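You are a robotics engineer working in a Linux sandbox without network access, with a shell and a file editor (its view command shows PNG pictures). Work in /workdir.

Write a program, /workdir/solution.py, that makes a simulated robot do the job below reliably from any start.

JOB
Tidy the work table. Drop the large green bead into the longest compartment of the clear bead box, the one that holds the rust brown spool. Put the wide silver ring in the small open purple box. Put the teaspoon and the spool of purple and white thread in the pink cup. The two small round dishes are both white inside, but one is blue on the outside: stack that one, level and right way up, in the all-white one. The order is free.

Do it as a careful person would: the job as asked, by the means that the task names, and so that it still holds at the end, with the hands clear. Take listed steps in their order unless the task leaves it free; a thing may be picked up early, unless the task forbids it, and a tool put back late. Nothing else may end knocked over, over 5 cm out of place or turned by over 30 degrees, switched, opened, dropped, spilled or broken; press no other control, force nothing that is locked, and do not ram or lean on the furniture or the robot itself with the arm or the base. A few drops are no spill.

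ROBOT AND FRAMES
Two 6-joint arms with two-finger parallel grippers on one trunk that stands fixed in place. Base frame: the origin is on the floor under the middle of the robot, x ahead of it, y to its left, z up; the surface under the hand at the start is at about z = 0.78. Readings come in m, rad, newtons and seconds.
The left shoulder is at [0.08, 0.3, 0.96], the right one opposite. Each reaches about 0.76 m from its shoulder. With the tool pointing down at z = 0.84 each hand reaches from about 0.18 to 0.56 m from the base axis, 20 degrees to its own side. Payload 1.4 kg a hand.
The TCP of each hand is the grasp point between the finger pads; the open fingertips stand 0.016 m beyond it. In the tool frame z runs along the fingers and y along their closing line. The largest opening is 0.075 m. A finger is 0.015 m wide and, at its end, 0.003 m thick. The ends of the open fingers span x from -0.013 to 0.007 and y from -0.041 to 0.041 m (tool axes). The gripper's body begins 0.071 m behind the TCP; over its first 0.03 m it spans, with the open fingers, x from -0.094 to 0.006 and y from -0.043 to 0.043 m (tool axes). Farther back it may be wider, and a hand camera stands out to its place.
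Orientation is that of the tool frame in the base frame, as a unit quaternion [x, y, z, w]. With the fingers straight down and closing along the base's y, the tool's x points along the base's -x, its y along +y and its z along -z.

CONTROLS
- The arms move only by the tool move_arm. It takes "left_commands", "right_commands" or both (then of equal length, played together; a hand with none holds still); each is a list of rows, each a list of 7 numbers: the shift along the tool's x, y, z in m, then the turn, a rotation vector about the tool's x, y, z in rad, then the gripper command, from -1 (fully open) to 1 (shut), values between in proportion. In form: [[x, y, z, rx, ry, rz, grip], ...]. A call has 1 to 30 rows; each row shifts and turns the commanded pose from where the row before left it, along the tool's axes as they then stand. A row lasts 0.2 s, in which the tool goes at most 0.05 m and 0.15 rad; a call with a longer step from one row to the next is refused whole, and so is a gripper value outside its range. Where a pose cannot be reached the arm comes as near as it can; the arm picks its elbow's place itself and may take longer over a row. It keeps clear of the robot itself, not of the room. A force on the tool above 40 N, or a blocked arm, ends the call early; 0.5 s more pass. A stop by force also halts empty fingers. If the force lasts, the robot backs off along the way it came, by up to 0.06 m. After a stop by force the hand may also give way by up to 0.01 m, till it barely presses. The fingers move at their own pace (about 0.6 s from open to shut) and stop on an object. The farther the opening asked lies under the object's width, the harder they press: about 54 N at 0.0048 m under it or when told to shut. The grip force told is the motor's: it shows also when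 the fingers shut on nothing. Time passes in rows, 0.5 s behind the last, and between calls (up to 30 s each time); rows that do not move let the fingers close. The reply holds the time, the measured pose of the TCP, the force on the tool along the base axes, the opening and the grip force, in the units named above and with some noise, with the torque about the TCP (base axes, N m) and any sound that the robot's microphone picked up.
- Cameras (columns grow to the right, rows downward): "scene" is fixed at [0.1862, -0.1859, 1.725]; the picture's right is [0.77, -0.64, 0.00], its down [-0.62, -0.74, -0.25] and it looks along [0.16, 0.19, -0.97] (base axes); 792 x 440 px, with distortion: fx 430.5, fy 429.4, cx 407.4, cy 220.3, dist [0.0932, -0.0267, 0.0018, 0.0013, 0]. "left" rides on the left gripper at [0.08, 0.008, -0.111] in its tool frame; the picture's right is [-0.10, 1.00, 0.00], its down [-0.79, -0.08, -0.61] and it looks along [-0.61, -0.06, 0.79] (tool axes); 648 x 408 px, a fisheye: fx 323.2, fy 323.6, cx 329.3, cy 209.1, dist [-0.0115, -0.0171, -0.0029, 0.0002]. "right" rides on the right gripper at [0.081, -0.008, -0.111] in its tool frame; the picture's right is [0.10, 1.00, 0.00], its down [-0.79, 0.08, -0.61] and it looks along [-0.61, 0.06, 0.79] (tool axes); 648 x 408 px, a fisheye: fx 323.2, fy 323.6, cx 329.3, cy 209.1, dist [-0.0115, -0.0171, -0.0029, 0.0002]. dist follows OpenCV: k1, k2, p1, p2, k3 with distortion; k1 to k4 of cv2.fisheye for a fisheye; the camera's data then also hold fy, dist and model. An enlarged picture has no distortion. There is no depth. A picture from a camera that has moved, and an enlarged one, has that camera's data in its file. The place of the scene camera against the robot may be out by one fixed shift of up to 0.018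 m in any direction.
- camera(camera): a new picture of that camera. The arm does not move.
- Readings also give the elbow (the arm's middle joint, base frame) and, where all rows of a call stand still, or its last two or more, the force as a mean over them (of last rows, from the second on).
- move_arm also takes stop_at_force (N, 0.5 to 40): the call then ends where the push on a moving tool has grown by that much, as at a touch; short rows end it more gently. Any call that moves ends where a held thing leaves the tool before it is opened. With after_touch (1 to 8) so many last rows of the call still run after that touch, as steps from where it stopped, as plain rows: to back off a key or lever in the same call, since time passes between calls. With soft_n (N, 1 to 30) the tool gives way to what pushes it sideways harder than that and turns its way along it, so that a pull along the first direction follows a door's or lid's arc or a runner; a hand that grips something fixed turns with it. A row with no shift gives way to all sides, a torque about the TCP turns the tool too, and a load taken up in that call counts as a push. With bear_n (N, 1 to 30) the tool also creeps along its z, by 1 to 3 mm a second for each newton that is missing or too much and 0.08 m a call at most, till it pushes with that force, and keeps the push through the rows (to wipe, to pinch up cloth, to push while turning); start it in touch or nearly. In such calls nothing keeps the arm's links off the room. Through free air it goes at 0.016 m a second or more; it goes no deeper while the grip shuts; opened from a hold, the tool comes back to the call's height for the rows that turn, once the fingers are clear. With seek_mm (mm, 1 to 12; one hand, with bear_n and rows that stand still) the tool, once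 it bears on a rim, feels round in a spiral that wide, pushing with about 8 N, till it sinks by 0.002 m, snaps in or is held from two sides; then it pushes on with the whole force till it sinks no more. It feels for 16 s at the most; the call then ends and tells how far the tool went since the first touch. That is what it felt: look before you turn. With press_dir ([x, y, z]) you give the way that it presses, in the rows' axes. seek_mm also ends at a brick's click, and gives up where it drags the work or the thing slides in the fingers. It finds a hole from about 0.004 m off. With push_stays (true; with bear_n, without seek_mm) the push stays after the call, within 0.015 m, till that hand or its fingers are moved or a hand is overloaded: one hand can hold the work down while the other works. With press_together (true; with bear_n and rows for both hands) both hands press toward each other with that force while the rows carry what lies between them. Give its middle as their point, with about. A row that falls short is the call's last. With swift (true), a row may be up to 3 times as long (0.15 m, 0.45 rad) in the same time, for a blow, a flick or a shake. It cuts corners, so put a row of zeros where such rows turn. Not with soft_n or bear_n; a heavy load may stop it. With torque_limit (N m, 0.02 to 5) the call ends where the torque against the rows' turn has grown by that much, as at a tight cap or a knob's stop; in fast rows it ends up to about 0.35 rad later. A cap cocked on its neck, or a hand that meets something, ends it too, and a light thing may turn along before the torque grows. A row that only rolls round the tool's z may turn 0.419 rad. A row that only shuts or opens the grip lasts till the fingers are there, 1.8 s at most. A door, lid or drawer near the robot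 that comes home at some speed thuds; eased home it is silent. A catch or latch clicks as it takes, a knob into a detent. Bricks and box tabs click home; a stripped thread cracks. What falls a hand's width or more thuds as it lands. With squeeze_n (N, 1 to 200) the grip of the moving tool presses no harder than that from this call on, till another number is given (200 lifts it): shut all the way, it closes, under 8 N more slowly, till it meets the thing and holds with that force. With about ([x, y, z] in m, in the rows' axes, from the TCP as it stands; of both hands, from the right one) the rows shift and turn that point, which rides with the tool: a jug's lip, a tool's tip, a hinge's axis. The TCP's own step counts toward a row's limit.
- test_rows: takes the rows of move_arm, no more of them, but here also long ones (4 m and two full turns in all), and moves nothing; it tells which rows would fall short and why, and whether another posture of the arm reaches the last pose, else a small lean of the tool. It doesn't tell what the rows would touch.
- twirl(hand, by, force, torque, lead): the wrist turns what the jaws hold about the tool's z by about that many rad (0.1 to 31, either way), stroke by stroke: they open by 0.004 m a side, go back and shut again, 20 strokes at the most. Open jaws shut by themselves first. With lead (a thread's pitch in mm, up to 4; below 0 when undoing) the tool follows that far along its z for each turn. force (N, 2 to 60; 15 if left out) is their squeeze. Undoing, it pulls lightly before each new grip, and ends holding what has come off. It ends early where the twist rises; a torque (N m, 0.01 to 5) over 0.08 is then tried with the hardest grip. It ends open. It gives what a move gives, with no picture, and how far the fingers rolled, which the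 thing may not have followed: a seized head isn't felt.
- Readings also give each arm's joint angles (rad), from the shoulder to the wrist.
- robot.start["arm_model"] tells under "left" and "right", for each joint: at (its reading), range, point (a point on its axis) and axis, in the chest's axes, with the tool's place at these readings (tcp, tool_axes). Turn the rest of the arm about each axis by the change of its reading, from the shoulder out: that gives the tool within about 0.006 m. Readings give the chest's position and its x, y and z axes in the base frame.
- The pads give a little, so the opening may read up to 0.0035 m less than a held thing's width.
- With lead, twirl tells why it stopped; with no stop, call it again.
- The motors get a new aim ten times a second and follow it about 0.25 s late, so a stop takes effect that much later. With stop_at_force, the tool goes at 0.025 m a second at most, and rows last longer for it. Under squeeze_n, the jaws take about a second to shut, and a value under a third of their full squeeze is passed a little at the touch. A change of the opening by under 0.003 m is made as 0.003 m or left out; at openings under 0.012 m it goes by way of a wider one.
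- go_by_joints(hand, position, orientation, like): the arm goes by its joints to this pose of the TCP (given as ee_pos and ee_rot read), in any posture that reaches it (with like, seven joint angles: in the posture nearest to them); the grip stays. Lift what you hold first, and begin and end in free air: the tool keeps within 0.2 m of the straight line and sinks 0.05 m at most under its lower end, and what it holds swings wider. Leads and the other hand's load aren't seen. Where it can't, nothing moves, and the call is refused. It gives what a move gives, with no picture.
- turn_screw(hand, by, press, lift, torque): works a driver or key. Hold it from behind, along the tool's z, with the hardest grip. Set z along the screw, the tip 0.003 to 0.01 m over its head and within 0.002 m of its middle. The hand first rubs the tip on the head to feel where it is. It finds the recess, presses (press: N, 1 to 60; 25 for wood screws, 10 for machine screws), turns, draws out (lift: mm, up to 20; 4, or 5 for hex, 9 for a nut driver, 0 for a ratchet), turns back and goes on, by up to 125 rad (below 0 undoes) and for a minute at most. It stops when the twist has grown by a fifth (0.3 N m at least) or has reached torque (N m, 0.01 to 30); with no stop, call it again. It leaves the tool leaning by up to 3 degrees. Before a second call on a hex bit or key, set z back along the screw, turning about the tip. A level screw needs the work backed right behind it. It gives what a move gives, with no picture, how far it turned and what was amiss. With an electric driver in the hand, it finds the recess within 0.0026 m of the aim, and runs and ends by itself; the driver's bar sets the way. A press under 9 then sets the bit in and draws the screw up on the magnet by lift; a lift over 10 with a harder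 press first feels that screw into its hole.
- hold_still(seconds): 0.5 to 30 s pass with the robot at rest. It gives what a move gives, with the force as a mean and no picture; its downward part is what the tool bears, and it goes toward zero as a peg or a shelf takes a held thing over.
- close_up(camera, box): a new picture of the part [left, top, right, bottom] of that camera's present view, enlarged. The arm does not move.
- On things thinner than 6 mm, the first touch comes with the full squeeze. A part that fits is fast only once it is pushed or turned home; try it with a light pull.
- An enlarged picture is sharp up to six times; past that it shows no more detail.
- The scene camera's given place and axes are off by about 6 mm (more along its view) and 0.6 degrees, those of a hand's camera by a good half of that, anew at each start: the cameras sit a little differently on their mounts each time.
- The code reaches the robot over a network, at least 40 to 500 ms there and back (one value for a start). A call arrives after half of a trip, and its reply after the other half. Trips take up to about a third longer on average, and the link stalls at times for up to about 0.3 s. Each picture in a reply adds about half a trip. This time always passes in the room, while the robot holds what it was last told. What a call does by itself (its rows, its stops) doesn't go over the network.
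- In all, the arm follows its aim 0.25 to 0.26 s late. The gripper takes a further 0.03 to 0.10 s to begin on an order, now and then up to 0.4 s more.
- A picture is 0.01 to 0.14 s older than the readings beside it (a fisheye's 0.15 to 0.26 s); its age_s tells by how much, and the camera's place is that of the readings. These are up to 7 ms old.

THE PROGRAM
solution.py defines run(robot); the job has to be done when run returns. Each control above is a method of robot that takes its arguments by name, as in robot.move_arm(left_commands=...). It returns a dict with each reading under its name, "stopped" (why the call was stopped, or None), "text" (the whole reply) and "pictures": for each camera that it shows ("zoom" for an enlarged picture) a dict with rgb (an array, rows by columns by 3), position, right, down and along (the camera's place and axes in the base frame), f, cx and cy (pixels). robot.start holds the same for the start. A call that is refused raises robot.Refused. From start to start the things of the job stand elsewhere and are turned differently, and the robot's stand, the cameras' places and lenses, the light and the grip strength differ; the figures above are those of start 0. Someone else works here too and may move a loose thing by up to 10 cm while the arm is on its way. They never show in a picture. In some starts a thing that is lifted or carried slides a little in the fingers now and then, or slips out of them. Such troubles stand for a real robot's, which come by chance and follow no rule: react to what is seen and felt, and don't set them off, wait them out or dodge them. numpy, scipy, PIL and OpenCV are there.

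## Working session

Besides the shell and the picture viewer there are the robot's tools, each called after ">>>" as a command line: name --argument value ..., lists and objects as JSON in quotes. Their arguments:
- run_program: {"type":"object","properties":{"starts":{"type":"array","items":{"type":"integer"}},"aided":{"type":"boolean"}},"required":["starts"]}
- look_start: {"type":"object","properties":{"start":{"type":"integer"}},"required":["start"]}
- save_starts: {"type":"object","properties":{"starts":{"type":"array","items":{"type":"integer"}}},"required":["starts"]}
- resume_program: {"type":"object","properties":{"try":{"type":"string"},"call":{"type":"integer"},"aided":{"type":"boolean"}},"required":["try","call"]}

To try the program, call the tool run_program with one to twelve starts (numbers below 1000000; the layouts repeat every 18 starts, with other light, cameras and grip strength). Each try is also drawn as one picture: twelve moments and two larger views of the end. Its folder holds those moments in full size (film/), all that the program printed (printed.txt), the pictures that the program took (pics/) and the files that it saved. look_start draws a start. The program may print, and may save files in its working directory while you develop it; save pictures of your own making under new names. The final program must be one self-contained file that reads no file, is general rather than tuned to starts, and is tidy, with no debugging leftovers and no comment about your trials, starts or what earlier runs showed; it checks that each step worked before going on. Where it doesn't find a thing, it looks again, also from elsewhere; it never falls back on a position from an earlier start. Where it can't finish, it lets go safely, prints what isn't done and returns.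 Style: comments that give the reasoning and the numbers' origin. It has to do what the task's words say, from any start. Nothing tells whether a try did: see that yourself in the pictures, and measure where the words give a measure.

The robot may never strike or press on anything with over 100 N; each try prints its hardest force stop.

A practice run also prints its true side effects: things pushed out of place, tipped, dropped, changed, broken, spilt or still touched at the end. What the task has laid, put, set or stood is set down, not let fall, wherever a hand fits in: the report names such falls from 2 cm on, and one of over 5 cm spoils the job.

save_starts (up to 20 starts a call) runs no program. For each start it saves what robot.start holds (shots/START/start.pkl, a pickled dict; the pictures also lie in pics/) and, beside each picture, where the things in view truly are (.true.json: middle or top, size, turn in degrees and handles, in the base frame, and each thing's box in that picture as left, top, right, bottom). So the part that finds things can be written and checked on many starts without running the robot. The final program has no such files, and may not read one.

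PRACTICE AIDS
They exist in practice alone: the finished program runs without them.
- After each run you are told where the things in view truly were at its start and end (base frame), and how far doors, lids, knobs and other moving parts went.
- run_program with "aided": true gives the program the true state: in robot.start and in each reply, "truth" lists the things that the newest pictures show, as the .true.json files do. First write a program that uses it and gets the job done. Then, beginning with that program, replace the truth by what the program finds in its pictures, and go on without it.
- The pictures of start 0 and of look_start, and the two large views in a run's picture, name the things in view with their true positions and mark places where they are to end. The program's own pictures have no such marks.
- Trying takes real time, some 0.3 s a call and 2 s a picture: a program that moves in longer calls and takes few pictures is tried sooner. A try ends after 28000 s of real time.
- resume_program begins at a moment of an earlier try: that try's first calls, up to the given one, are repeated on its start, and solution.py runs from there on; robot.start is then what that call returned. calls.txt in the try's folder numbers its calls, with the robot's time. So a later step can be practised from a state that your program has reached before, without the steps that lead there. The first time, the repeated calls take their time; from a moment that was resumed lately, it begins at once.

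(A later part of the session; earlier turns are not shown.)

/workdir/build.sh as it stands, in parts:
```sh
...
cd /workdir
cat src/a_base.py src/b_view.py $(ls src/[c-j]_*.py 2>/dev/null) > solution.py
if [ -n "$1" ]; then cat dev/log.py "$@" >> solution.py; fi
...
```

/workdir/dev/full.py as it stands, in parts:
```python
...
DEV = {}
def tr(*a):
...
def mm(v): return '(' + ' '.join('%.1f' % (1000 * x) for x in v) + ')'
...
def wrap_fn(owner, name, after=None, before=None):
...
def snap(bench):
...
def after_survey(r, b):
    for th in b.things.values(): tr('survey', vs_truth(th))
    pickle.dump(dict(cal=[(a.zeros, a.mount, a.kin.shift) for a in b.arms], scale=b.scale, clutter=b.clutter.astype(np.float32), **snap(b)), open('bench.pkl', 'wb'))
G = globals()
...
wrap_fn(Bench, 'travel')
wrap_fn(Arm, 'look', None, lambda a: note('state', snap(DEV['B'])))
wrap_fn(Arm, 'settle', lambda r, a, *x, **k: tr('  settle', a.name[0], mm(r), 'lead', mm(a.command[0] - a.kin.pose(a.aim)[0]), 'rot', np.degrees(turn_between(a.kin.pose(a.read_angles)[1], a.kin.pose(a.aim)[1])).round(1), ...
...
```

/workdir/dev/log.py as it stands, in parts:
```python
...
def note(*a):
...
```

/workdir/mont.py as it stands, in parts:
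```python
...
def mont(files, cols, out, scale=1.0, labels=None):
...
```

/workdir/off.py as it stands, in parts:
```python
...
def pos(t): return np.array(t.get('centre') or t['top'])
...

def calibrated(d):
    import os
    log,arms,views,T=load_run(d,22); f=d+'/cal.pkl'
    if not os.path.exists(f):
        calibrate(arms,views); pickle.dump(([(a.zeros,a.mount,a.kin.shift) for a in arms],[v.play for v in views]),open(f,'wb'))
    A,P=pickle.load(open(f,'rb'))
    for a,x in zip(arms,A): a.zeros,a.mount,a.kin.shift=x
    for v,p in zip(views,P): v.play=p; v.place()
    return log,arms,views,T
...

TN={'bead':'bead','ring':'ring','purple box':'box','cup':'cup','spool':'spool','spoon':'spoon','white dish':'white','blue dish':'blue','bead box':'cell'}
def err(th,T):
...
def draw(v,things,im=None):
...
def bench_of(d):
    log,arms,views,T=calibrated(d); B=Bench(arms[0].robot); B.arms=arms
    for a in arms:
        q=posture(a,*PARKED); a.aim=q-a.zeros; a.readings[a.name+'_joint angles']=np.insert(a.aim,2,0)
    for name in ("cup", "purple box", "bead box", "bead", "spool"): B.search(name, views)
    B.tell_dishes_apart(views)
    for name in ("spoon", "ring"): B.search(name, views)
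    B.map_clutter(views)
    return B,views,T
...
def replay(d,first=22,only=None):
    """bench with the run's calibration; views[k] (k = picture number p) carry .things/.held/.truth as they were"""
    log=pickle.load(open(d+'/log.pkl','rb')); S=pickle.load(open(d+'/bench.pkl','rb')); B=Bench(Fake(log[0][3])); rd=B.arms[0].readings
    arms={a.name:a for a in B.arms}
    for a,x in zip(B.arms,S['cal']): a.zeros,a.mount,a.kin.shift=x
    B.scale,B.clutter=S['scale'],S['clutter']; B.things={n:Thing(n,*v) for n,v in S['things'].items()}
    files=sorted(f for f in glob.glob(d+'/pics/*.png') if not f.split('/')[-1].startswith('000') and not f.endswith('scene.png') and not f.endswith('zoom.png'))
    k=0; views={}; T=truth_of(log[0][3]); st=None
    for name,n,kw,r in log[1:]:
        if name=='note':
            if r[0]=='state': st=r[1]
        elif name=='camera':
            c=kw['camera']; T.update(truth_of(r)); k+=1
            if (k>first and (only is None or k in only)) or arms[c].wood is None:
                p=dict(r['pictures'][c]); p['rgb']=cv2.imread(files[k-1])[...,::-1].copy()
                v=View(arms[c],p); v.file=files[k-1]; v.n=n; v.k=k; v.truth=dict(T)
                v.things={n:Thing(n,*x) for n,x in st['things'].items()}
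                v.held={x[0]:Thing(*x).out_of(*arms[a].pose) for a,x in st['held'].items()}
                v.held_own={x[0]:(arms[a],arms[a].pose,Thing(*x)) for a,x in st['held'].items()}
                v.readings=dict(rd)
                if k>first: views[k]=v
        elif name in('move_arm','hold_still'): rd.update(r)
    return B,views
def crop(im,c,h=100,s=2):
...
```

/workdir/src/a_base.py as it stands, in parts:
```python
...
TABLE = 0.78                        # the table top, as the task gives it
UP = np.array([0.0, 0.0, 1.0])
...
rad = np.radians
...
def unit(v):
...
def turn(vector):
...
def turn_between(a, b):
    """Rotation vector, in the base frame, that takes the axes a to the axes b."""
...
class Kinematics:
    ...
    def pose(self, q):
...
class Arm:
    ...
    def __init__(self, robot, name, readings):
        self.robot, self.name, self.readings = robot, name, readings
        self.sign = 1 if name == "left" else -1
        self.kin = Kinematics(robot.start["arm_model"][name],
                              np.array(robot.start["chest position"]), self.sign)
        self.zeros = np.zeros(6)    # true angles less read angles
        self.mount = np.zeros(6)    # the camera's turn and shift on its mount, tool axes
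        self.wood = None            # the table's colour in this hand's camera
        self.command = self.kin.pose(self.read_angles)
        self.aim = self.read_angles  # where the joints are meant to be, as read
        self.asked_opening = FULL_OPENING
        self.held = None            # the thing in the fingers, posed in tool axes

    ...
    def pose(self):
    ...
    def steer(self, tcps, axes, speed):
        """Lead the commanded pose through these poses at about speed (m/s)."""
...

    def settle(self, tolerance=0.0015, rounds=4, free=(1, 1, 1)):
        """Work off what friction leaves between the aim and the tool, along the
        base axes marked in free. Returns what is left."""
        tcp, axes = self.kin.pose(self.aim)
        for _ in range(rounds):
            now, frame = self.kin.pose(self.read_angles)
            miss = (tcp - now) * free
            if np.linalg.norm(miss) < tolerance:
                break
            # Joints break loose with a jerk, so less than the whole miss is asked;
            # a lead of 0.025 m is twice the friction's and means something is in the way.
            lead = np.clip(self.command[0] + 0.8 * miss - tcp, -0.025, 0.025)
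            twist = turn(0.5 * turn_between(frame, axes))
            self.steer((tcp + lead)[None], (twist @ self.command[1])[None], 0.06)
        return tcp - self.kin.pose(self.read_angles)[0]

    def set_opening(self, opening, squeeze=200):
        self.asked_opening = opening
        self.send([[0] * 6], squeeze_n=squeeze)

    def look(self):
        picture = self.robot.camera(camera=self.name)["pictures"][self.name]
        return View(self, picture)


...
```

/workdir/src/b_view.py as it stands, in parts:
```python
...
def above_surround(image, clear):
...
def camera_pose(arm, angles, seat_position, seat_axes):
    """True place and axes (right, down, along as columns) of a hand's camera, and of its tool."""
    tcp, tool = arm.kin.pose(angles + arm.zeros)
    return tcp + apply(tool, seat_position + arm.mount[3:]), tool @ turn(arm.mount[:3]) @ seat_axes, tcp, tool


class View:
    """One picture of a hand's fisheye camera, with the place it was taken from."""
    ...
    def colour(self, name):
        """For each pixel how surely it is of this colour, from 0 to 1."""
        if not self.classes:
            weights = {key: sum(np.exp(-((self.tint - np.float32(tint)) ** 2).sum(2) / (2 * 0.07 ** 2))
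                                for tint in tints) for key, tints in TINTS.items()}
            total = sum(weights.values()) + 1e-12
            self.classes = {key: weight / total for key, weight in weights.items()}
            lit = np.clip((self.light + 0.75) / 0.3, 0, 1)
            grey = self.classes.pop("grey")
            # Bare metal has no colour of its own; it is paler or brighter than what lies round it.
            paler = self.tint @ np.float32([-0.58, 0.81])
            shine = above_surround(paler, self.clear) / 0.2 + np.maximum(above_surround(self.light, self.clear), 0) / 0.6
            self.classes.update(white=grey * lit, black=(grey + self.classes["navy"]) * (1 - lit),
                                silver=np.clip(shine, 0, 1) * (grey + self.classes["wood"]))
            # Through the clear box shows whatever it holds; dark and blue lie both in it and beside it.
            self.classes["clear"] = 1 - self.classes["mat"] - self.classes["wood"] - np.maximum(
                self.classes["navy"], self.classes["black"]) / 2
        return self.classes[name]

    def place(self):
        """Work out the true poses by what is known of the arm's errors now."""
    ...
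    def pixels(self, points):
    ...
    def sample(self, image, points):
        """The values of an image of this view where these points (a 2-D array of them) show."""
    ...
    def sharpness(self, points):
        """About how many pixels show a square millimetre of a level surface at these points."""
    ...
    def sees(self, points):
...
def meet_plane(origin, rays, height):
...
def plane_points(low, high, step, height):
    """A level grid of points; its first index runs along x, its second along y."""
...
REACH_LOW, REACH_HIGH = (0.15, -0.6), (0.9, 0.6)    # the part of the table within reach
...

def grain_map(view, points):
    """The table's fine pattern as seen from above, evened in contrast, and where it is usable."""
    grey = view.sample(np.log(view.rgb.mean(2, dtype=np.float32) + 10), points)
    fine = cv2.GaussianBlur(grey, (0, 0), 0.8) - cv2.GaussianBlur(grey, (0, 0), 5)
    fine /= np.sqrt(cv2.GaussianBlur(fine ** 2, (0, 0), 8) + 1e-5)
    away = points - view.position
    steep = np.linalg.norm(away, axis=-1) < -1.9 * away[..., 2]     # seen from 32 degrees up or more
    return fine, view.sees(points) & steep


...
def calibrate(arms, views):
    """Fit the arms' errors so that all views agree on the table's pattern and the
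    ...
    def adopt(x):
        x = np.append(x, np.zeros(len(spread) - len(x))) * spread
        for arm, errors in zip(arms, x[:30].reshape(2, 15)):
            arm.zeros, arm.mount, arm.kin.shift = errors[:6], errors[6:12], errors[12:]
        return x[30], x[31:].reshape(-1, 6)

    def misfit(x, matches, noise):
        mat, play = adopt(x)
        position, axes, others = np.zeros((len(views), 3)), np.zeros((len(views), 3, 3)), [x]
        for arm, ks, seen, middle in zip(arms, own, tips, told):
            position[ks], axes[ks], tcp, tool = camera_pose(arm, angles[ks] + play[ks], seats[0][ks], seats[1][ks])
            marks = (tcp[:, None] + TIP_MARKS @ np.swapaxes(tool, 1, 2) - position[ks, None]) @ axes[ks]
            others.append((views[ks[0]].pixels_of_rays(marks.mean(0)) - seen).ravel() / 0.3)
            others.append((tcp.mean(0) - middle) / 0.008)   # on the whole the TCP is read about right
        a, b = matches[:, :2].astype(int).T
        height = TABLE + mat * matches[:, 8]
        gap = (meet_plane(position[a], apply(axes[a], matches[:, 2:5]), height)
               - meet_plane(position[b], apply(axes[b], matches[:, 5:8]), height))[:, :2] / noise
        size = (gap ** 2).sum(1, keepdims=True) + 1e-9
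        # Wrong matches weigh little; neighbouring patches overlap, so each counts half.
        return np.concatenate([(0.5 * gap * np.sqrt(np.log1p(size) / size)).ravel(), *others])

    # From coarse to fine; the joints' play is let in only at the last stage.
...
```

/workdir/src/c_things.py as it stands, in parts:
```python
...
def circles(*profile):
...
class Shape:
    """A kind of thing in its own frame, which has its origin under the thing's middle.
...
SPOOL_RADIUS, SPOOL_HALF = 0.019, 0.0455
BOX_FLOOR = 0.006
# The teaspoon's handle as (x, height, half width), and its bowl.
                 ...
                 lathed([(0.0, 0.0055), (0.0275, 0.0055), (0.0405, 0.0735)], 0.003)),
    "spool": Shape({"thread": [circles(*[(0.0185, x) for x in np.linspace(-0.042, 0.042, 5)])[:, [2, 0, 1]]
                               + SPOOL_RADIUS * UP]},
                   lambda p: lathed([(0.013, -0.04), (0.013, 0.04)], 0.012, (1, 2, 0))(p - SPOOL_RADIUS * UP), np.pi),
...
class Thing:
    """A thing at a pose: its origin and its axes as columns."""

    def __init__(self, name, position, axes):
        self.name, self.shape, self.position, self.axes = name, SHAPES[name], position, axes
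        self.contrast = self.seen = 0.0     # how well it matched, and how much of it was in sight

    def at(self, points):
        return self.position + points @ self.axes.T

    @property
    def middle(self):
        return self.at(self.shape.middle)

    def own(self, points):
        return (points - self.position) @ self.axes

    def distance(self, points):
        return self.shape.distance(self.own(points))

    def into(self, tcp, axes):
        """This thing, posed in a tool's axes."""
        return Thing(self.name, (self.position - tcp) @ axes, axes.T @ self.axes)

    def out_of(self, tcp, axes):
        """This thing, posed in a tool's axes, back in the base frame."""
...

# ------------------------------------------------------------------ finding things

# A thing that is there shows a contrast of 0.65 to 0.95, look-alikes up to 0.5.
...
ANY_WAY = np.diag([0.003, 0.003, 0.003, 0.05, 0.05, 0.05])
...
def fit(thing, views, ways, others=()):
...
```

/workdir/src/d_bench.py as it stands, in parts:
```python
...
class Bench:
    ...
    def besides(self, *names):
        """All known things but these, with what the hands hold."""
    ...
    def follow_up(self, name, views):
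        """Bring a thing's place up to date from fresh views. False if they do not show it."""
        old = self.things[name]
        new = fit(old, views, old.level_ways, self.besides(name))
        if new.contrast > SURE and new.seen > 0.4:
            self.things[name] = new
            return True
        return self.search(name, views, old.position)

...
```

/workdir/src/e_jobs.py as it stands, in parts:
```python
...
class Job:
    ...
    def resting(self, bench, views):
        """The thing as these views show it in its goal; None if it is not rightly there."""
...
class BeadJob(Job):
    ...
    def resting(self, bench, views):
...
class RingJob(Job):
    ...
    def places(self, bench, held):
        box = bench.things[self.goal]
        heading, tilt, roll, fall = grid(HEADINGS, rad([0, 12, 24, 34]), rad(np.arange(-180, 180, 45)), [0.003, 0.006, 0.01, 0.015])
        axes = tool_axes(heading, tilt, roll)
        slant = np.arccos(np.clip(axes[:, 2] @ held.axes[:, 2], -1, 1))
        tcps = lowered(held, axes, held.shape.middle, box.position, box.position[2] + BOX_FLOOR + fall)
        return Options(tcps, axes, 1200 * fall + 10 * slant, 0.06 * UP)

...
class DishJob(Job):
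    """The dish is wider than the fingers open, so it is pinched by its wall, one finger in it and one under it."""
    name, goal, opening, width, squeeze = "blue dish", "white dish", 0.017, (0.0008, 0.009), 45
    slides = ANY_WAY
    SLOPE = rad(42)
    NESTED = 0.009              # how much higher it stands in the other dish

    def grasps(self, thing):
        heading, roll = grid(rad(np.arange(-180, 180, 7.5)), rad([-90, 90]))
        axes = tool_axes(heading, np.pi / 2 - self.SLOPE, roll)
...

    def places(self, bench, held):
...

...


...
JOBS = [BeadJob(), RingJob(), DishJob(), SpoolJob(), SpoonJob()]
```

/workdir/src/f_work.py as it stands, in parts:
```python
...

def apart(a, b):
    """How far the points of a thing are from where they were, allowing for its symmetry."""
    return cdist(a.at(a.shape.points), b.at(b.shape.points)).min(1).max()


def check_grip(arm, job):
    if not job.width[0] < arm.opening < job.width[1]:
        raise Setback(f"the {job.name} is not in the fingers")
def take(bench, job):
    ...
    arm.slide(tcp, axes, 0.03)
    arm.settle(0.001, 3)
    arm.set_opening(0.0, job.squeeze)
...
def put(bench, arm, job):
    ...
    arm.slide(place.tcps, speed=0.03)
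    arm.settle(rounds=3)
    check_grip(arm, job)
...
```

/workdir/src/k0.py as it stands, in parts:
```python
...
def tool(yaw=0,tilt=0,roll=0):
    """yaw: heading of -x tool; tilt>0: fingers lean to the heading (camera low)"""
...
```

View /workdir/v/s.png

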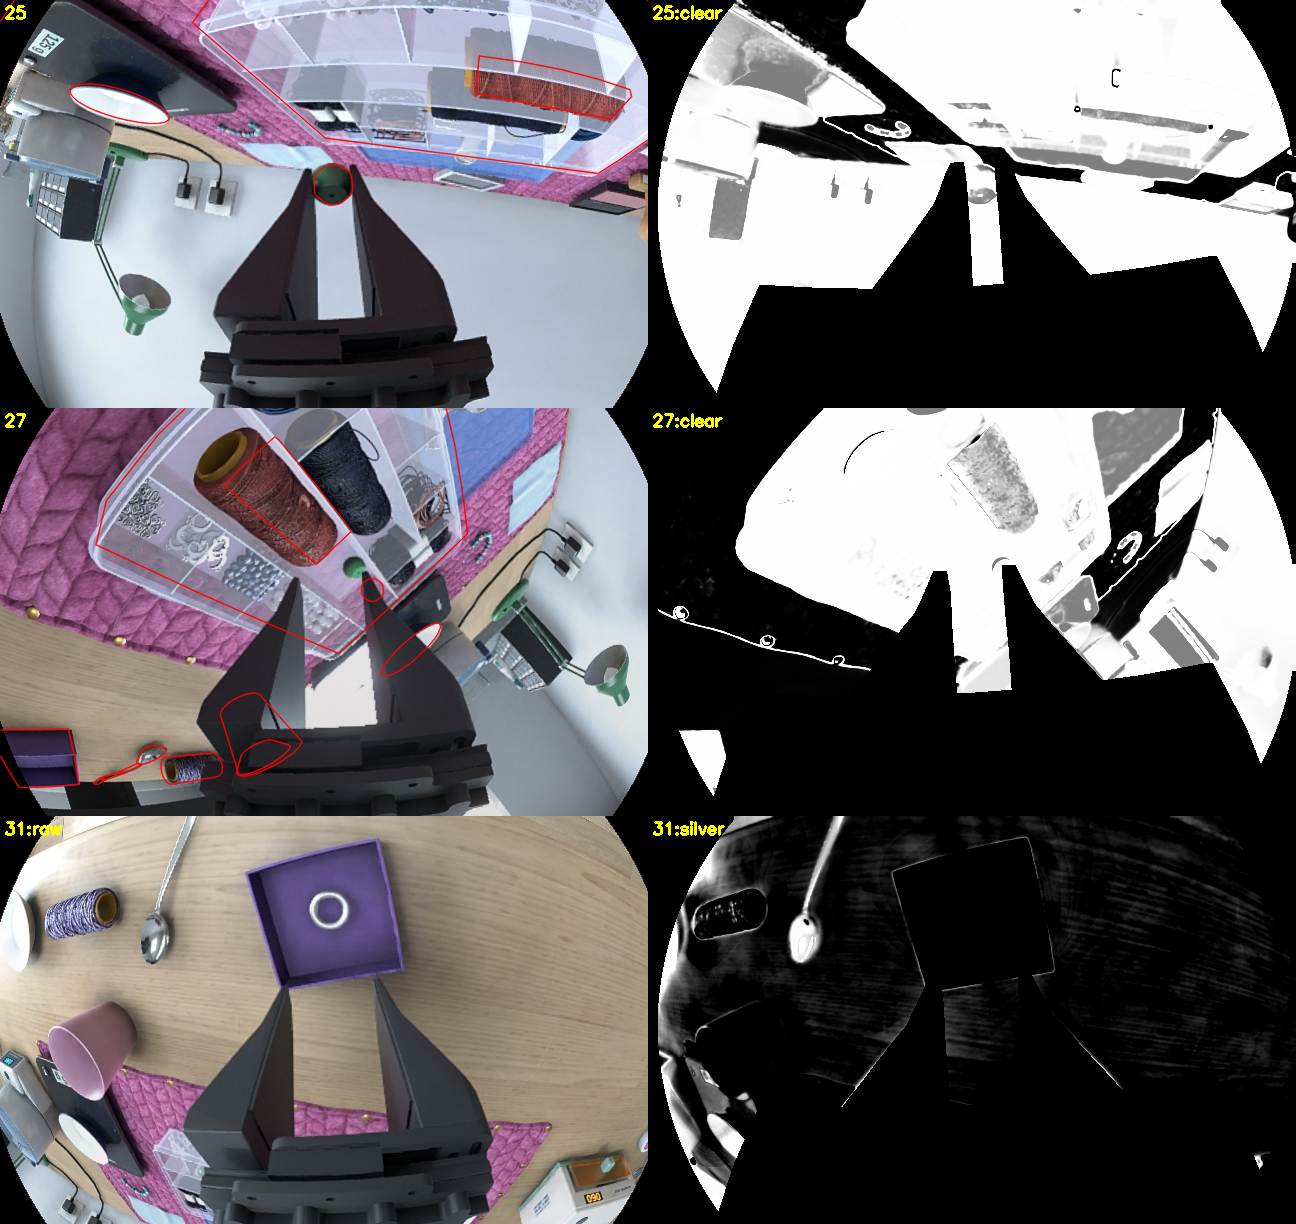

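```bash
cd /workdir; python3 - <<'E'
def sub(f,a,b):
    s=open(f).read(); assert s.count(a)==1,(f,a,s.count(a)); open(f,'w').write(s.replace(a,b))
sub('src/b_view.py','''            self.classes.update(white=grey * lit, black=(grey + self.classes["navy"]) * (1 - lit),
                                silver=np.clip(shine, 0, 1) * (grey + self.classes["wood"]))
''','''            # On purple or on the mat, all that is grey stands out.
            ground = self.classes["purple"] + self.classes["mat"]
            shine = np.maximum(shine, ground - above_surround(ground, self.clear))
            self.classes.update(white=grey * lit, black=(grey + self.classes["navy"]) * (1 - lit),
                                silver=np.clip(shine, 0, 1) * (grey + self.classes["wood"]),
                                spool=self.classes["thread"] + self.classes["yellow"])     # its core is yellow
''')
sub('src/c_things.py','''    "spool": Shape({"thread": [circles(*[(0.0185, x) for x in np.linspace(-0.042, 0.042, 5)])[:, [2, 0, 1]]
                               + SPOOL_RADIUS * UP]},''','''    "spool": Shape({"spool": [circles((0.012, -SPOOL_HALF), *[(0.0185, x) for x in np.linspace(-0.039, 0.039, 4)],
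                                      (0.012, SPOOL_HALF))[:, [2, 0, 1]] + SPOOL_RADIUS * UP]},''')
sub('src/c_things.py','BOX_FLOOR = 0.006','BOX_FLOOR = 0.003')
sub('src/e_jobs.py','(0.0008, 0.009), 45','(0.0008, 0.015), 45')
sub('src/e_jobs.py','[0.003, 0.006, 0.01, 0.015])','[0.005, 0.008, 0.012, 0.016])')
E
cat > t13.py <<'E'
exec(open('off.py').read())
B,V=replay('runs/008_start0',0)
for k in V:
    v=V[k]
    th=B.things['spool']
    if v.sees(th.at(th.shape.points)[None]).mean()>.8 and k<38:
        f=fit(th,[v],th.level_ways,B.besides('spool')); print(k,v.arm.name,err(f,v.truth), '%.2f'%np.linalg.norm(v.position-th.middle), err(fit(th,[v],ANY_WAY[[0,1,2,5]],B.besides('spool')),v.truth))
B.things.update(V[31].things); print(err(JOBS[1].resting(B,[V[31],V[32]]),V[32].truth))
ims=[]
for k in (35,36,37,3,18,14):
    v=V[k]; t=v.truth['spool']; th=Thing('spool',pos(t)-[0,0,.019],turn(rad(t['yaw'])*UP)); ims.append(crop(draw(v,[th]),v.pixels(th.middle),90,2))
mont(ims,3,'v/s.png')
E
python3 t13.py
```

```text
1 left (-1.5 2.1 0.0|-1 c0.81 s1.00) 0.42 (-1.3 -2.2 -4.4|-0 c0.83 s1.00)
3 left (-3.3 2.8 0.0|-0 c0.82 s1.00) 0.45 (-1.0 -3.3 -6.1|-0 c0.85 s1.00)
9 left (-2.5 -2.1 0.0|-1 c0.76 s1.00) 0.38 (-5.9 -8.0 -7.1|-1 c0.78 s1.00)
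12 right (-2.3 -1.5 0.0|-1 c0.77 s1.00) 0.42 (-2.1 0.5 -1.9|-0 c0.77 s1.00)
14 right (-3.8 -1.2 0.0|-0 c0.82 s1.00) 0.45 (-4.3 -2.5 1.3|-0 c0.82 s1.00)
20 right (0.1 5.1 0.0|-1 c0.85 s1.00) 0.37 (0.7 4.4 1.6|-0 c0.85 s1.00)
23 left (0.5 -6.1 0.0|-1 c0.63 s0.82) 0.36 (0.1 -9.2 -1.8|-1 c0.63 s0.83)
28 left (2.1 -27.3 0.0|-3 c0.46 s0.89) 0.44 (4.1 -12.3 20.9|-7 c0.49 s0.61)
29 left (3.0 -39.5 0.0|-7 c0.43 s0.76) 0.43 (1.9 -5.6 24.0|-12 c0.51 s0.40)
30 left (0.6 0.1 0.0|-0 c0.78 s1.00) 0.32 (1.7 -3.4 -2.8|-0 c0.79 s1.00)
31 left (-1.2 0.6 0.0|-0 c0.83 s1.00) 0.33 (-0.9 -2.0 -2.4|-0 c0.84 s1.00)
35 right (-0.3 7.2 0.0|0 c0.83 s1.00) 0.20 (0.5 1.6 5.0|-0 c0.88 s1.00)
36 right (-0.1 7.9 0.0|1 c0.74 s0.97) 0.17 (0.2 7.0 3.8|0 c0.81 s0.98)
37 right (1.6 6.2 0.0|-1 c0.77 s1.00) 0.16 (1.8 2.2 3.1|-1 c0.83 s1.00)
(-0.4 1.7 0.0|0 c0.63 s1.00)
```

View /workdir/v/s.png

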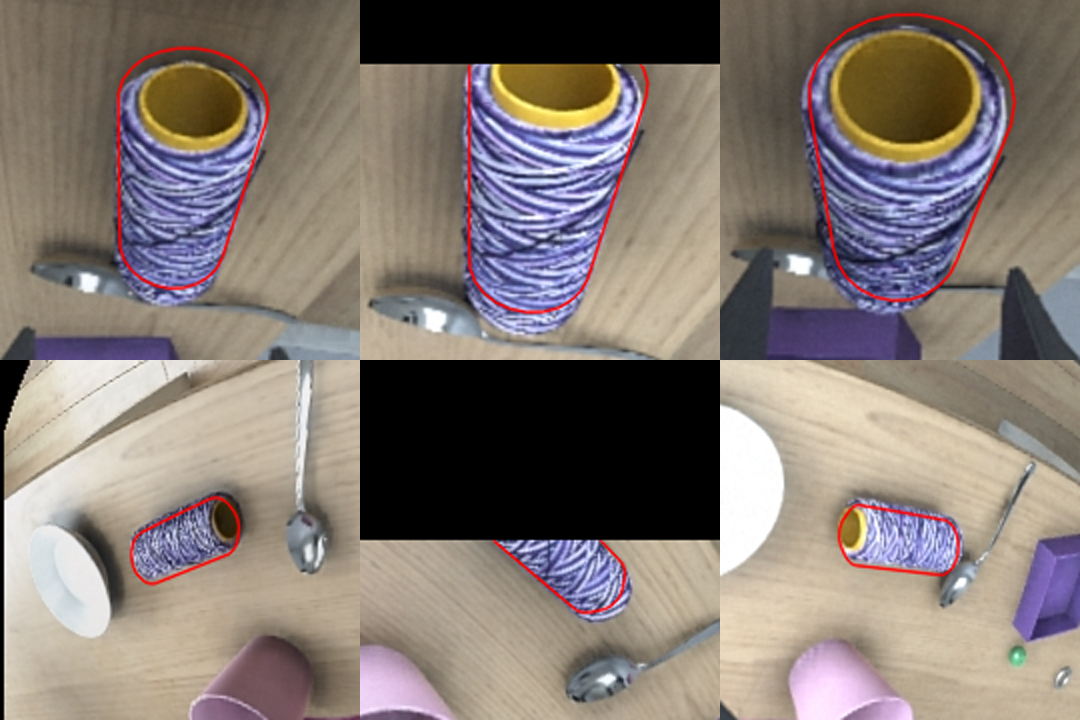

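```bash
cd /workdir; python3 - <<'E'
def sub(f,a,b):
    s=open(f).read(); assert s.count(a)==1,(f,a,s.count(a)); open(f,'w').write(s.replace(a,b))
s=open('src/b_view.py').read()
a=s.index('def grain_map'); b=s.index('def calibrate')
s=s[:a]+'''def grain_map(view, points, lowest):
    """The table's fine pattern as seen from above, evened in contrast, and where it is
    in sight from an elevation of lowest or more."""
    grey = view.sample(np.log(view.rgb.mean(2, dtype=np.float32) + 10), points)
    fine = cv2.GaussianBlur(grey, (0, 0), 0.8) - cv2.GaussianBlur(grey, (0, 0), 5)
    fine /= np.sqrt(cv2.GaussianBlur(fine ** 2, (0, 0), 8) + 1e-5)
    return fine, view.sees(points) & (unit(view.position - points)[..., 2] > np.sin(lowest))


def fills(mask, half):
    """Where a patch of this half size lies wholly within a mask."""
    return cv2.erode(mask.astype(np.uint8), np.ones((2 * half, 2 * half), np.uint8)) > 0


def patch_spots(usable, spacing, edge):
    spots = np.zeros_like(usable)
    spots[edge:-edge:spacing, edge:-edge:spacing] = True
    return np.argwhere(spots & usable)


def patch_shift(first, second, i, j, half, room):
    """By how many cells the patch of one grain map at (i, j) lies off in another; None if it is not found."""
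    edge = half + room
    fit = cv2.matchTemplate(second[i - edge:i + edge, j - edge:j + edge],
                            first[i - half:i + half, j - half:j + half], cv2.TM_CCOEFF_NORMED)
    _, best, _, (column, row) = cv2.minMaxLoc(fit)
    if best < 0.55 or not (0 < row < 2 * room and 0 < column < 2 * room):
        return None
    return np.array([row - room + peak_offset(fit[row - 1:row + 2, column]),
                     column - room + peak_offset(fit[row, column - 1:column + 2]), 0])


def peak_offset(three):
    return 0.5 * (three[0] - three[2]) / min(three[0] - 2 * three[1] + three[2], -1e-6)


def softened(gaps):
    """Gaps, in units of their noise, so weighed that wrong matches count little.
    Neighbouring patches overlap, so each counts half."""
    size = (gaps ** 2).sum(1, keepdims=True) + 1e-9
    return (0.5 * gaps * np.sqrt(np.log1p(size) / size)).ravel()


def match_grain(views, step, search):
    """Find the same patches of table in pairs of views. Returns for each match the
    two views' numbers, the two rays, and whether the patch is of the knitted mat."""
    points = plane_points(REACH_LOW, REACH_HIGH, step, TABLE)
    half, room = int(0.021 / step), int(search / step)
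    maps = [grain_map(view, points, rad(32)) for view in views]
    wood, mat = ([cv2.blur(view.sample(view.colour(colour), points), (2 * half, 2 * half)) > 0.8 for view in views]
                 for colour in ("wood", "mat"))
    whole = [fills(seen, half) for _, seen in maps]
    matches = []
    for a, b in itertools.combinations(range(len(views)), 2):
        both = patch_spots(whole[a] & whole[b] & (wood[a] | mat[a]), half, half + room)
        for i, j in both[::len(both) // 40 + 1]:
            shift = patch_shift(maps[a][0], maps[b][0], i, j, half, room)
            if shift is not None:
                matches.append([a, b, *unit((points[i, j] - views[a].position) @ views[a].axes),
                                *unit((points[i, j] + step * shift - views[b].position) @ views[b].axes), mat[a][i, j]])
    return np.array(matches).reshape(-1, 9)


'''+s[b:]
s=s.replace('''        size = (gap ** 2).sum(1, keepdims=True) + 1e-9
        # Wrong matches weigh little; neighbouring patches overlap, so each counts half.
        return np.concatenate([(0.5 * gap * np.sqrt(np.log1p(size) / size)).ravel(), *others])
''','''        return np.concatenate([softened(gap), *others])
''')
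s+='''

class Grain:
    """A map of the bare wood's pattern, a millimetre a cell, made from calibrated views.
    It tells later views where they truly are: sag changes with the posture, by up to 5 mm."""

    def __init__(self, views):
        self.points = plane_points(REACH_LOW, REACH_HIGH, 0.001, TABLE)
        total, weights = np.zeros((2, *self.points.shape[:2]), np.float32)
        for view in views:
            fine, usable = self.wood_in(view)
            weight = cv2.blur(fills(usable, 5).astype(np.float32), (9, 9)) * view.sharpness(self.points) ** 2
            total += fine * weight
            weights += weight
        self.pattern, self.known = total / (weights + 1e-3), weights > 0.01

    def wood_in(self, view):
        fine, seen = grain_map(view, self.points, rad(22))
        return fine, seen & (view.sample(view.colour("wood"), self.points) > 0.5)

    def locate(self, view):
        """Fit the joints' play in this view. False if too little of the wood was matched."""
        def gaps(x):
            position, axes, _, _ = camera_pose(view.arm, view.angles + 0.008 * x, *view.seat)
            return (meet_plane(position, rays @ axes.T, TABLE) - targets)[:, :2]

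        half, x = 14, np.zeros(6)
        for room, noises in ((16, (0.004, 0.0015)), (4, (0.0007,))):
            fine, usable = self.wood_in(view)
            spots = patch_spots(fills(usable & self.known, half - 4), 10, half + room)
            found = [(self.points[i, j], shift) for i, j in spots[::len(spots) // 400 + 1]
                     if (shift := patch_shift(fine, self.pattern, i, j, half, room)) is not None]
            if len(found) < 15:
                return False
            seen, shifts = np.swapaxes(found, 0, 1)
            rays, targets = unit((seen - view.position) @ view.axes), seen + 0.001 * shifts
            for noise in noises:
                x = least_squares(lambda x: np.append(softened(gaps(x) / noise), x), x, max_nfev=15).x
            view.play = 0.008 * x
            view.place()
        view.dbg = (len(spots), len(found), (np.linalg.norm(gaps(x), axis=1) < 0.001).sum())
        return (np.linalg.norm(gaps(x), axis=1) < 0.001).sum() >= 15
'''
open('src/b_view.py','w').write(s)
E
cat > t14.py <<'E'
exec(open('off.py').read())
B,V=replay('runs/008_start0',0)
S=[V[k] for k in range(1,23)]
t=time.time(); print(calibrate(B.arms,S),time.time()-t)
t=time.time(); Gr=Grain(S); print(time.time()-t)
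cv2.imwrite('v/s.png',(128+50*Gr.pattern*Gr.known).clip(0,255).astype(np.uint8))
tg={23:'bead',24:'bead',25:'bead box',26:'bead box',27:'bead box',28:'ring',29:'ring',30:'purple box',31:'purple box',32:'purple box',33:'blue dish',34:'blue dish',35:'spool',36:'spool',37:'spool',38:'spoon',39:'spoon',40:'cup',41:'cup',42:'cup',43:'cup'}
for k,n in tg.items():
    v=V[k]; v.place(); th=B.things[n]; e0=err(fit(th,[v],th.level_ways),v.truth); p=v.tcp.copy()
    t=time.time(); v.dbg=0; ok=Gr.locate(v); t=time.time()-t
    print(k,v.arm.name[0],n,ok,v.dbg,((v.tcp-p)*1000).round(1),np.degrees(v.play).round(1),e0,err(fit(th,[v],th.level_ways),v.truth),'%.1f'%t)
E
python3 t14.py
```

```text
3225 17.725170135498047
5.5087809562683105
23 l bead True (338, 181, np.int64(162)) [-1.   1.9  0.3] [-0.3 -0.3  0.3 -0.  -0.  -0.1] (-0.5 0.6 0.0|0 c0.97 s1.00) (-1.4 2.4 0.0|0 c0.97 s1.00) 0.6
24 l bead True (174, 113, np.int64(104)) [-1.5  1.4  1. ] [-0.1 -0.4  0.3  0.2  0.  -0. ] (-0.1 1.7 0.0|0 c0.97 s1.00) (-1.3 2.6 0.0|0 c0.95 s1.00) 0.5
25 l bead box False 0 [0. 0. 0.] [0. 0. 0. 0. 0. 0.] (6.7 -3.5 0.0|1 c0.57 s0.87) (6.7 -3.5 0.0|1 c0.57 s0.87) 0.2
26 l bead box False 0 [0. 0. 0.] [0. 0. 0. 0. 0. 0.] (-0.7 6.8 0.0|-2 c0.66 s0.87) (-0.7 6.8 0.0|-2 c0.66 s0.87) 0.2
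27 l bead box True (83, 78, np.int64(72)) [-0.6  3.1 -1.8] [-0.3  0.1  0.1  0.1  0.1 -0. ] (2.3 0.5 0.0|3 c0.55 s0.87) (-0.7 3.6 0.0|1 c0.61 s0.87) 0.5
28 l ring True (525, 235, np.int64(210)) [-1.8  0.5  0.7] [-0.2 -0.4  0.5 -0.1 -0.2  0. ] (-0.8 2.6 0.0|0 c0.75 s1.00) (-2.0 2.6 0.0|0 c0.76 s1.00) 0.5
29 l ring True (357, 316, np.int64(292)) [-2.2  0.6  1.1] [-0.2 -0.6  0.6 -0.1 -0.2  0. ] (-0.8 2.8 0.0|0 c0.73 s1.00) (-2.1 2.7 0.0|0 c0.75 s1.00) 0.6
30 l purple box True (735, 329, np.int64(310)) [-0.8  0.1  0. ] [-0.  -0.4  0.4 -0.3 -0.   0.1] (-0.9 2.3 0.0|-0 c0.82 s0.94) (-1.4 2.2 0.0|-0 c0.82 s0.94) 0.6
31 l purple box True (937, 295, np.int64(281)) [ 1.   0.1 -0. ] [-0.  -0.2  0.2 -0.5 -0.  -0.1] (-3.4 2.6 0.0|0 c0.84 s1.00) (-1.7 2.6 0.0|-0 c0.84 s1.00) 0.6
32 l purple box True (731, 274, np.int64(263)) [ 0.3 -0.1 -0.4] [-0.  -0.2  0.3 -0.3 -0.   0.3] (-2.0 3.1 0.0|-1 c0.89 s1.00) (-1.5 2.5 0.0|-0 c0.89 s1.00) 0.6
33 r blue dish True (69, 61, np.int64(61)) [-0.6 -1.9  0.9] [-0.2 -0.3  0.2  0.2  0.  -0.2] (-3.6 5.8 1.9|0 c0.85 s0.97) (-3.0 3.0 1.9|0 c0.86 s0.97) 0.5
34 r blue dish True (32, 30, np.int64(28)) [-0.6 -1.3  0.3] [-0.1 -0.2  0.1  0.2  0.  -0.1] (-3.6 5.2 1.9|0 c0.91 s0.88) (-3.9 3.6 1.9|0 c0.91 s0.88) 0.5
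35 r spool True (319, 187, np.int64(160)) [ 0.3 -4.1 -1.2] [-0.3 -0.2  0.2  0.5  0.5 -0.5] (-1.4 7.9 0.0|0 c0.83 s1.00) (-0.5 1.3 0.0|0 c0.87 s1.00) 0.5
36 r spool True (332, 189, np.int64(163)) [ 0.6 -5.1 -1.8] [-0.4 -0.1  0.3  0.5  0.4 -0.2] (-1.2 10.1 0.0|-0 c0.76 s0.98) (-0.9 3.4 0.0|-0 c0.82 s0.98) 0.5
37 r spool True (154, 108, np.int64(85)) [-0.9 -3.5 -1. ] [-0.1 -0.3  0.4  0.3  0.4 -0.5] (0.4 7.1 0.0|-0 c0.76 s1.00) (-0.5 2.2 0.0|0 c0.81 s1.00) 0.5
38 r spoon True (699, 217, np.int64(196)) [ 2.8 -4.2 -3.1] [-0.3  0.2  0.5 -0.1  0.7 -0.1] (-5.6 7.8 0.0|0 c0.60 s1.00) (-2.4 2.5 0.0|-0 c0.59 s1.00) 0.6
39 r spoon True (414, 115, np.int64(100)) [ 2.9 -4.5 -3. ] [-0.3  0.3  0.4  0.   0.6 -0.3] (-5.1 7.4 0.0|-0 c0.53 s1.00) (-2.1 2.5 0.0|-0 c0.52 s1.00) 0.5
40 r cup False 0 [0. 0. 0.] [0. 0. 0. 0. 0. 0.] (1.0 -0.0 0.0|0 c0.00 s0.00) (1.0 -0.0 0.0|0 c0.00 s0.00) 0.2
41 l cup True (654, 269, np.int64(232)) [-0.   2.7 -1.2] [-0.3 -0.   0.3 -0.1  0.1 -0.5] (-0.4 -1.0 0.0|0 c0.88 s1.00) (-0.4 2.9 0.0|0 c0.89 s1.00) 0.5
42 r cup True (192, 174, np.int64(161)) [0.6 0.1 1.1] [ 0.1 -0.1 -0.2  0.   0.3 -0.1] (-1.9 2.8 0.0|0 c0.80 s1.00) (-1.3 2.4 0.0|0 c0.78 s1.00) 0.5
43 r cup True (701, 332, np.int64(308)) [ 0.9 -1.5 -0.2] [-0.2  0.  -0.   0.   0.1 -0.1] (-3.8 3.3 0.0|0 c0.83 s1.00) (-3.0 1.6 0.0|0 c0.84 s1.00) 0.6
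```

View /workdir/v/s.png

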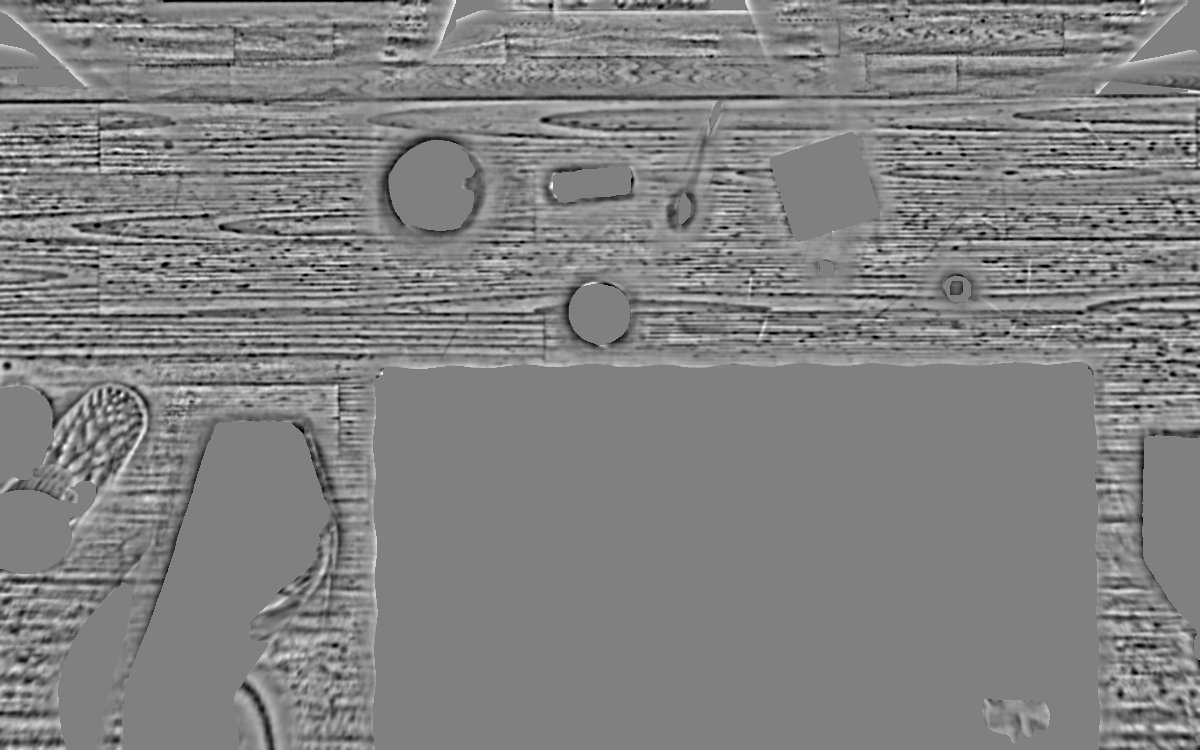

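```bash
cd /workdir; cat > ed.py <<'E'
def sub(f,a,b,n=1):
    f='/workdir/'+f; s=open(f).read(); assert s.count(a)==n,(f,a,s.count(a)); open(f,'w').write(s.replace(a,b))
def between(f,a,b,new):
    f='/workdir/'+f; s=open(f).read(); i=s.index(a); j=s.index(b,i) if b else len(s); open(f,'w').write(s[:i]+new+s[j:])
E
python3 - <<'E'
from ed import *
sub('src/a_base.py','''        self.zeros = np.zeros(6)    # true angles less read angles
''','''        self.offsets = np.zeros(6)  # true angles less read angles, on the whole
        self.play = np.zeros(6)     # what sag and backlash add to that just now
        self.grain = None           # the map of the table that tells the play
''')
sub('src/a_base.py','''    @property
    def read_angles(self):''','''    @property
    def zeros(self):
        return self.offsets + self.play

    @property
    def read_angles(self):''')
sub('src/a_base.py','''        picture = self.robot.camera(camera=self.name)["pictures"][self.name]
        return View(self, picture)
''','''        view = View(self, self.robot.camera(camera=self.name)["pictures"][self.name])
        if self.grain is not None:
            self.grain.locate(view)
            self.play = view.play
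        return view
''')
between('src/a_base.py','    def settle(','    def set_opening','''    def settle(self, tolerance=0.0015, rounds=4, push=0.015):
        """Work off what friction leaves between the aim and the tool. The command moves by
        push at most, which presses a newton a millimetre on anything in the way. Returns what is left."""
        (tcp, axes), before = self.kin.pose(self.aim), self.command[0]
        for _ in range(rounds):
            now, frame = self.kin.pose(self.read_angles)
            # Joints break loose with a jerk, so less than the whole miss is asked.
            command = before + np.clip(self.command[0] + 0.8 * (tcp - now) - before, -push, push)
            if np.linalg.norm(command - self.command[0]) < 0.8 * tolerance:
                break
            self.steer(command[None], (turn(0.5 * turn_between(frame, axes)) @ self.command[1])[None], 0.06)
        return tcp - self.kin.pose(self.read_angles)[0]

''')
sub('src/b_view.py','arm.kin.pose(angles + arm.zeros)','arm.kin.pose(angles + arm.offsets)')
sub('src/b_view.py','arm.zeros, arm.mount, arm.kin.shift = errors','arm.offsets, arm.mount, arm.kin.shift = errors')
between('src/b_view.py','    def locate(self',None,'''    def locate(self, view):
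        """Fit the joints' play in this view, if enough of the wood shows in it."""
        def gaps(x):
            position, axes, _, _ = camera_pose(view.arm, view.angles + spread * x, *view.seat)
            return (meet_plane(position, rays @ axes.T, TABLE) - targets)[:, :2]

        half, spread, x = 14, 0.008, np.zeros(6)
        for room, noises in ((16, (0.004, 0.0015)), (4, (0.0007,))):
            fine, usable = self.wood_in(view)
            spots = patch_spots(fills(usable & self.known, half - 4), 10, half + room)
            found = [(self.points[i, j], shift) for i, j in spots[::len(spots) // 400 + 1]
                     if (shift := patch_shift(fine, self.pattern, i, j, half, room)) is not None]
            if len(found) < 15:
                return
            seen, shifts = np.swapaxes(found, 0, 1)
            rays, targets = unit((seen - view.position) @ view.axes), seen + 0.001 * shifts
            for noise in noises:
                x = least_squares(lambda x: np.append(softened(gaps(x) / noise), x), x, max_nfev=15).x
            # Most matches must agree, on a play that joints can have.
            if np.median(np.linalg.norm(gaps(x), axis=1)) > 0.002 or np.abs(x).max() > 4:
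                return
            view.play = spread * x
            view.place()
''')
sub('src/d_bench.py','''        for name in ("cup", "purple box", "bead box", "bead", "spool"):
''','''        self.arms[0].grain = self.arms[1].grain = Grain(views)
        for name in ("cup", "purple box", "bead box", "bead", "spool"):
''')
sub('src/d_bench.py','''            self.things[name] = new
            return True
''','''            # The clear box has no sharp outline: one view tells that it has stayed, but not finely where.
            if name != "bead box" or apart(old, new) > 0.016:
                self.things[name] = new
            return True
''')
between('src/f_work.py','def apart','def check_grip','')
sub('src/c_things.py','''# ------------------------------------------------------------------ finding things
''','''def apart(a, b):
    """How far the points of a thing are from where they were, allowing for its symmetry."""
    return cdist(a.at(a.shape.points), b.at(b.shape.points)).min(1).max()


# ------------------------------------------------------------------ finding things
''')
sub('src/f_work.py','arm.settle(0.001, 3)','arm.settle(0.001, 3, 0.005)')
sub('src/f_work.py','arm.settle(rounds=3)','arm.settle(0.0015, 3, 0.004)')
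sub('dev/full.py','(a.zeros, a.mount','(a.offsets, a.mount')
sub('dev/full.py',"wrap_fn(Arm, 'look', None, lambda a: note('state', snap(DEV['B'])))","""wrap_fn(Arm, 'look', lambda r, a: a.grain and (note('play', r.play), tr('  look', a.name[0], mm(a.pose[0] - a.kin.pose(a.read_angles + a.offsets)[0]))), lambda a: note('state', snap(DEV['B'])))""")
s=open('off.py').read()
s=s.replace('a.zeros,a.mount,a.kin.shift','a.offsets,a.mount,a.kin.shift').replace("""            if r[0]=='state': st=r[1]
""","""            if r[0]=='state': st=r[1]
            if r[0]=='play' and k in views:
                v=views[k]; v.play=r[1]; v.place(); v.arm.play=r[1]; v.held={x[0]:Thing(*x).out_of(*arms[a].pose) for a,x in st['held'].items()}
            if r[0]=='play': arms[c].play=r[1]
""")
open('off.py','w').write(s)
E
./build.sh dev/full.py
```

```text
1663 solution.py
```

>>> run_program --starts '[0]' --aided true

```text
start 0: the program ran to its end; ended at 568 s after 299 calls; force stops 0; side effects: none; picture: runs/009_start0/film.png
truly, at the start (base frame, m): large green ceramic bead middle [0.419, 0.223, 0.787], turned -47.0 degrees; long cell of the bead box top [0.66, 0.15, 0.786], turned -90.0 degrees; wide silver ring middle [0.439, 0.352, 0.783], turned 33.0 degrees; flat bracelet box middle [0.338, 0.222, 0.793], turned -162.0 degrees; bead spoon middle [0.318, 0.094, 0.787], turned -19.0 degrees; weighing cup middle [0.462, -0.003, 0.818], turned -85.0 degrees; spool of purple and white waxed thread middle [0.334, -0.011, 0.799], turned 95.0 degrees; dish for finished pieces middle [0.658, -0.135, 0.814], turned -90.0 degrees; trinket dish middle [0.338, -0.169, 0.792], turned -166.0 degrees; start key of the ultrasonic cleaner middle [0.583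, -0.34, 0.831], slid to -0.0 (shut 0.0, open 0.002); bead scale tare button middle [0.554, -0.19, 0.803], slid to -0.0 (shut 0.0, open 0.002); silver flower link middle [0.609, 0.249, 0.789], turned -114.0 degrees; silver flower link middle [0.608, 0.235, 0.787], turned -48.0 degrees; silver flower link middle [0.622, 0.256, 0.788], turned -42.0 degrees; lid middle [0.565, -0.49, 0.874], turned -90.0 degrees; jar of wooden beads middle [0.565, -0.49, 0.829], turned -90.0 degrees
truly, at the end (base frame, m): large green ceramic bead middle [0.675, 0.068, 0.793], turned -19.0 degrees; long cell of the bead box top [0.663, 0.149, 0.786], turned -89.0 degrees; wide silver ring middle [0.335, 0.222, 0.786], turned 32.0 degrees; flat bracelet box middle [0.338, 0.222, 0.793], turned -162.0 degrees; bead spoon middle [0.472, -0.008, 0.875], turned 148.0 degrees; weighing cup middle [0.462, -0.003, 0.818], turned -85.0 degrees; spool of purple and white waxed thread middle [0.47, -0.004, 0.829], turned -23.0 degrees; dish for finished pieces middle [0.339, -0.171, 0.803], turned -113.0 degrees; trinket dish middle [0.337, -0.167, 0.792], turned -166.0 degrees; lid middle [0.565, -0.49, 0.874], turned -90.0 degrees; lid middle [0.565, -0.585, 0.874], turned -90.0 degrees; jar of wooden beads middle [0.565, -0.49, 0.829], turned -90.0 degrees; jar of turquoise glass beads middle [0.565, -0.585, 0.829], turned -90.0 degrees; start key of the ultrasonic cleaner middle [0.583, -0.34, 0.831], slid to -0.0 (shut 0.0, open 0.002)
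truly, parts that move: start key of the ultrasonic cleaner slides from 0 (shut) to 2 (open) mm: -0 at the start, -0 to -0 on the way, -0 at the end; bead scale tare button slides from 0 (shut) to 2 (open) mm: -0 at the start, -0 to -0 on the way, -0 at the end; lid of the ultrasonic cleaner turns from 0 (shut) to 102 (open) degrees: -0 at the start, -0 to -0 on the way, -0 at the end; start key of the UV lamp slides from 0 (shut) to 2 (open) mm: -0 at the start, -0 to -0 on the way, -0 at the end; tray of the UV lamp slides from 0 (shut) to 92 (open) mm: 0 at the start, 0 to 0 on the way, 0 at the end
bead True
ring True
blue dish False
spool True
spoon True
calls 299 cpu 97
```

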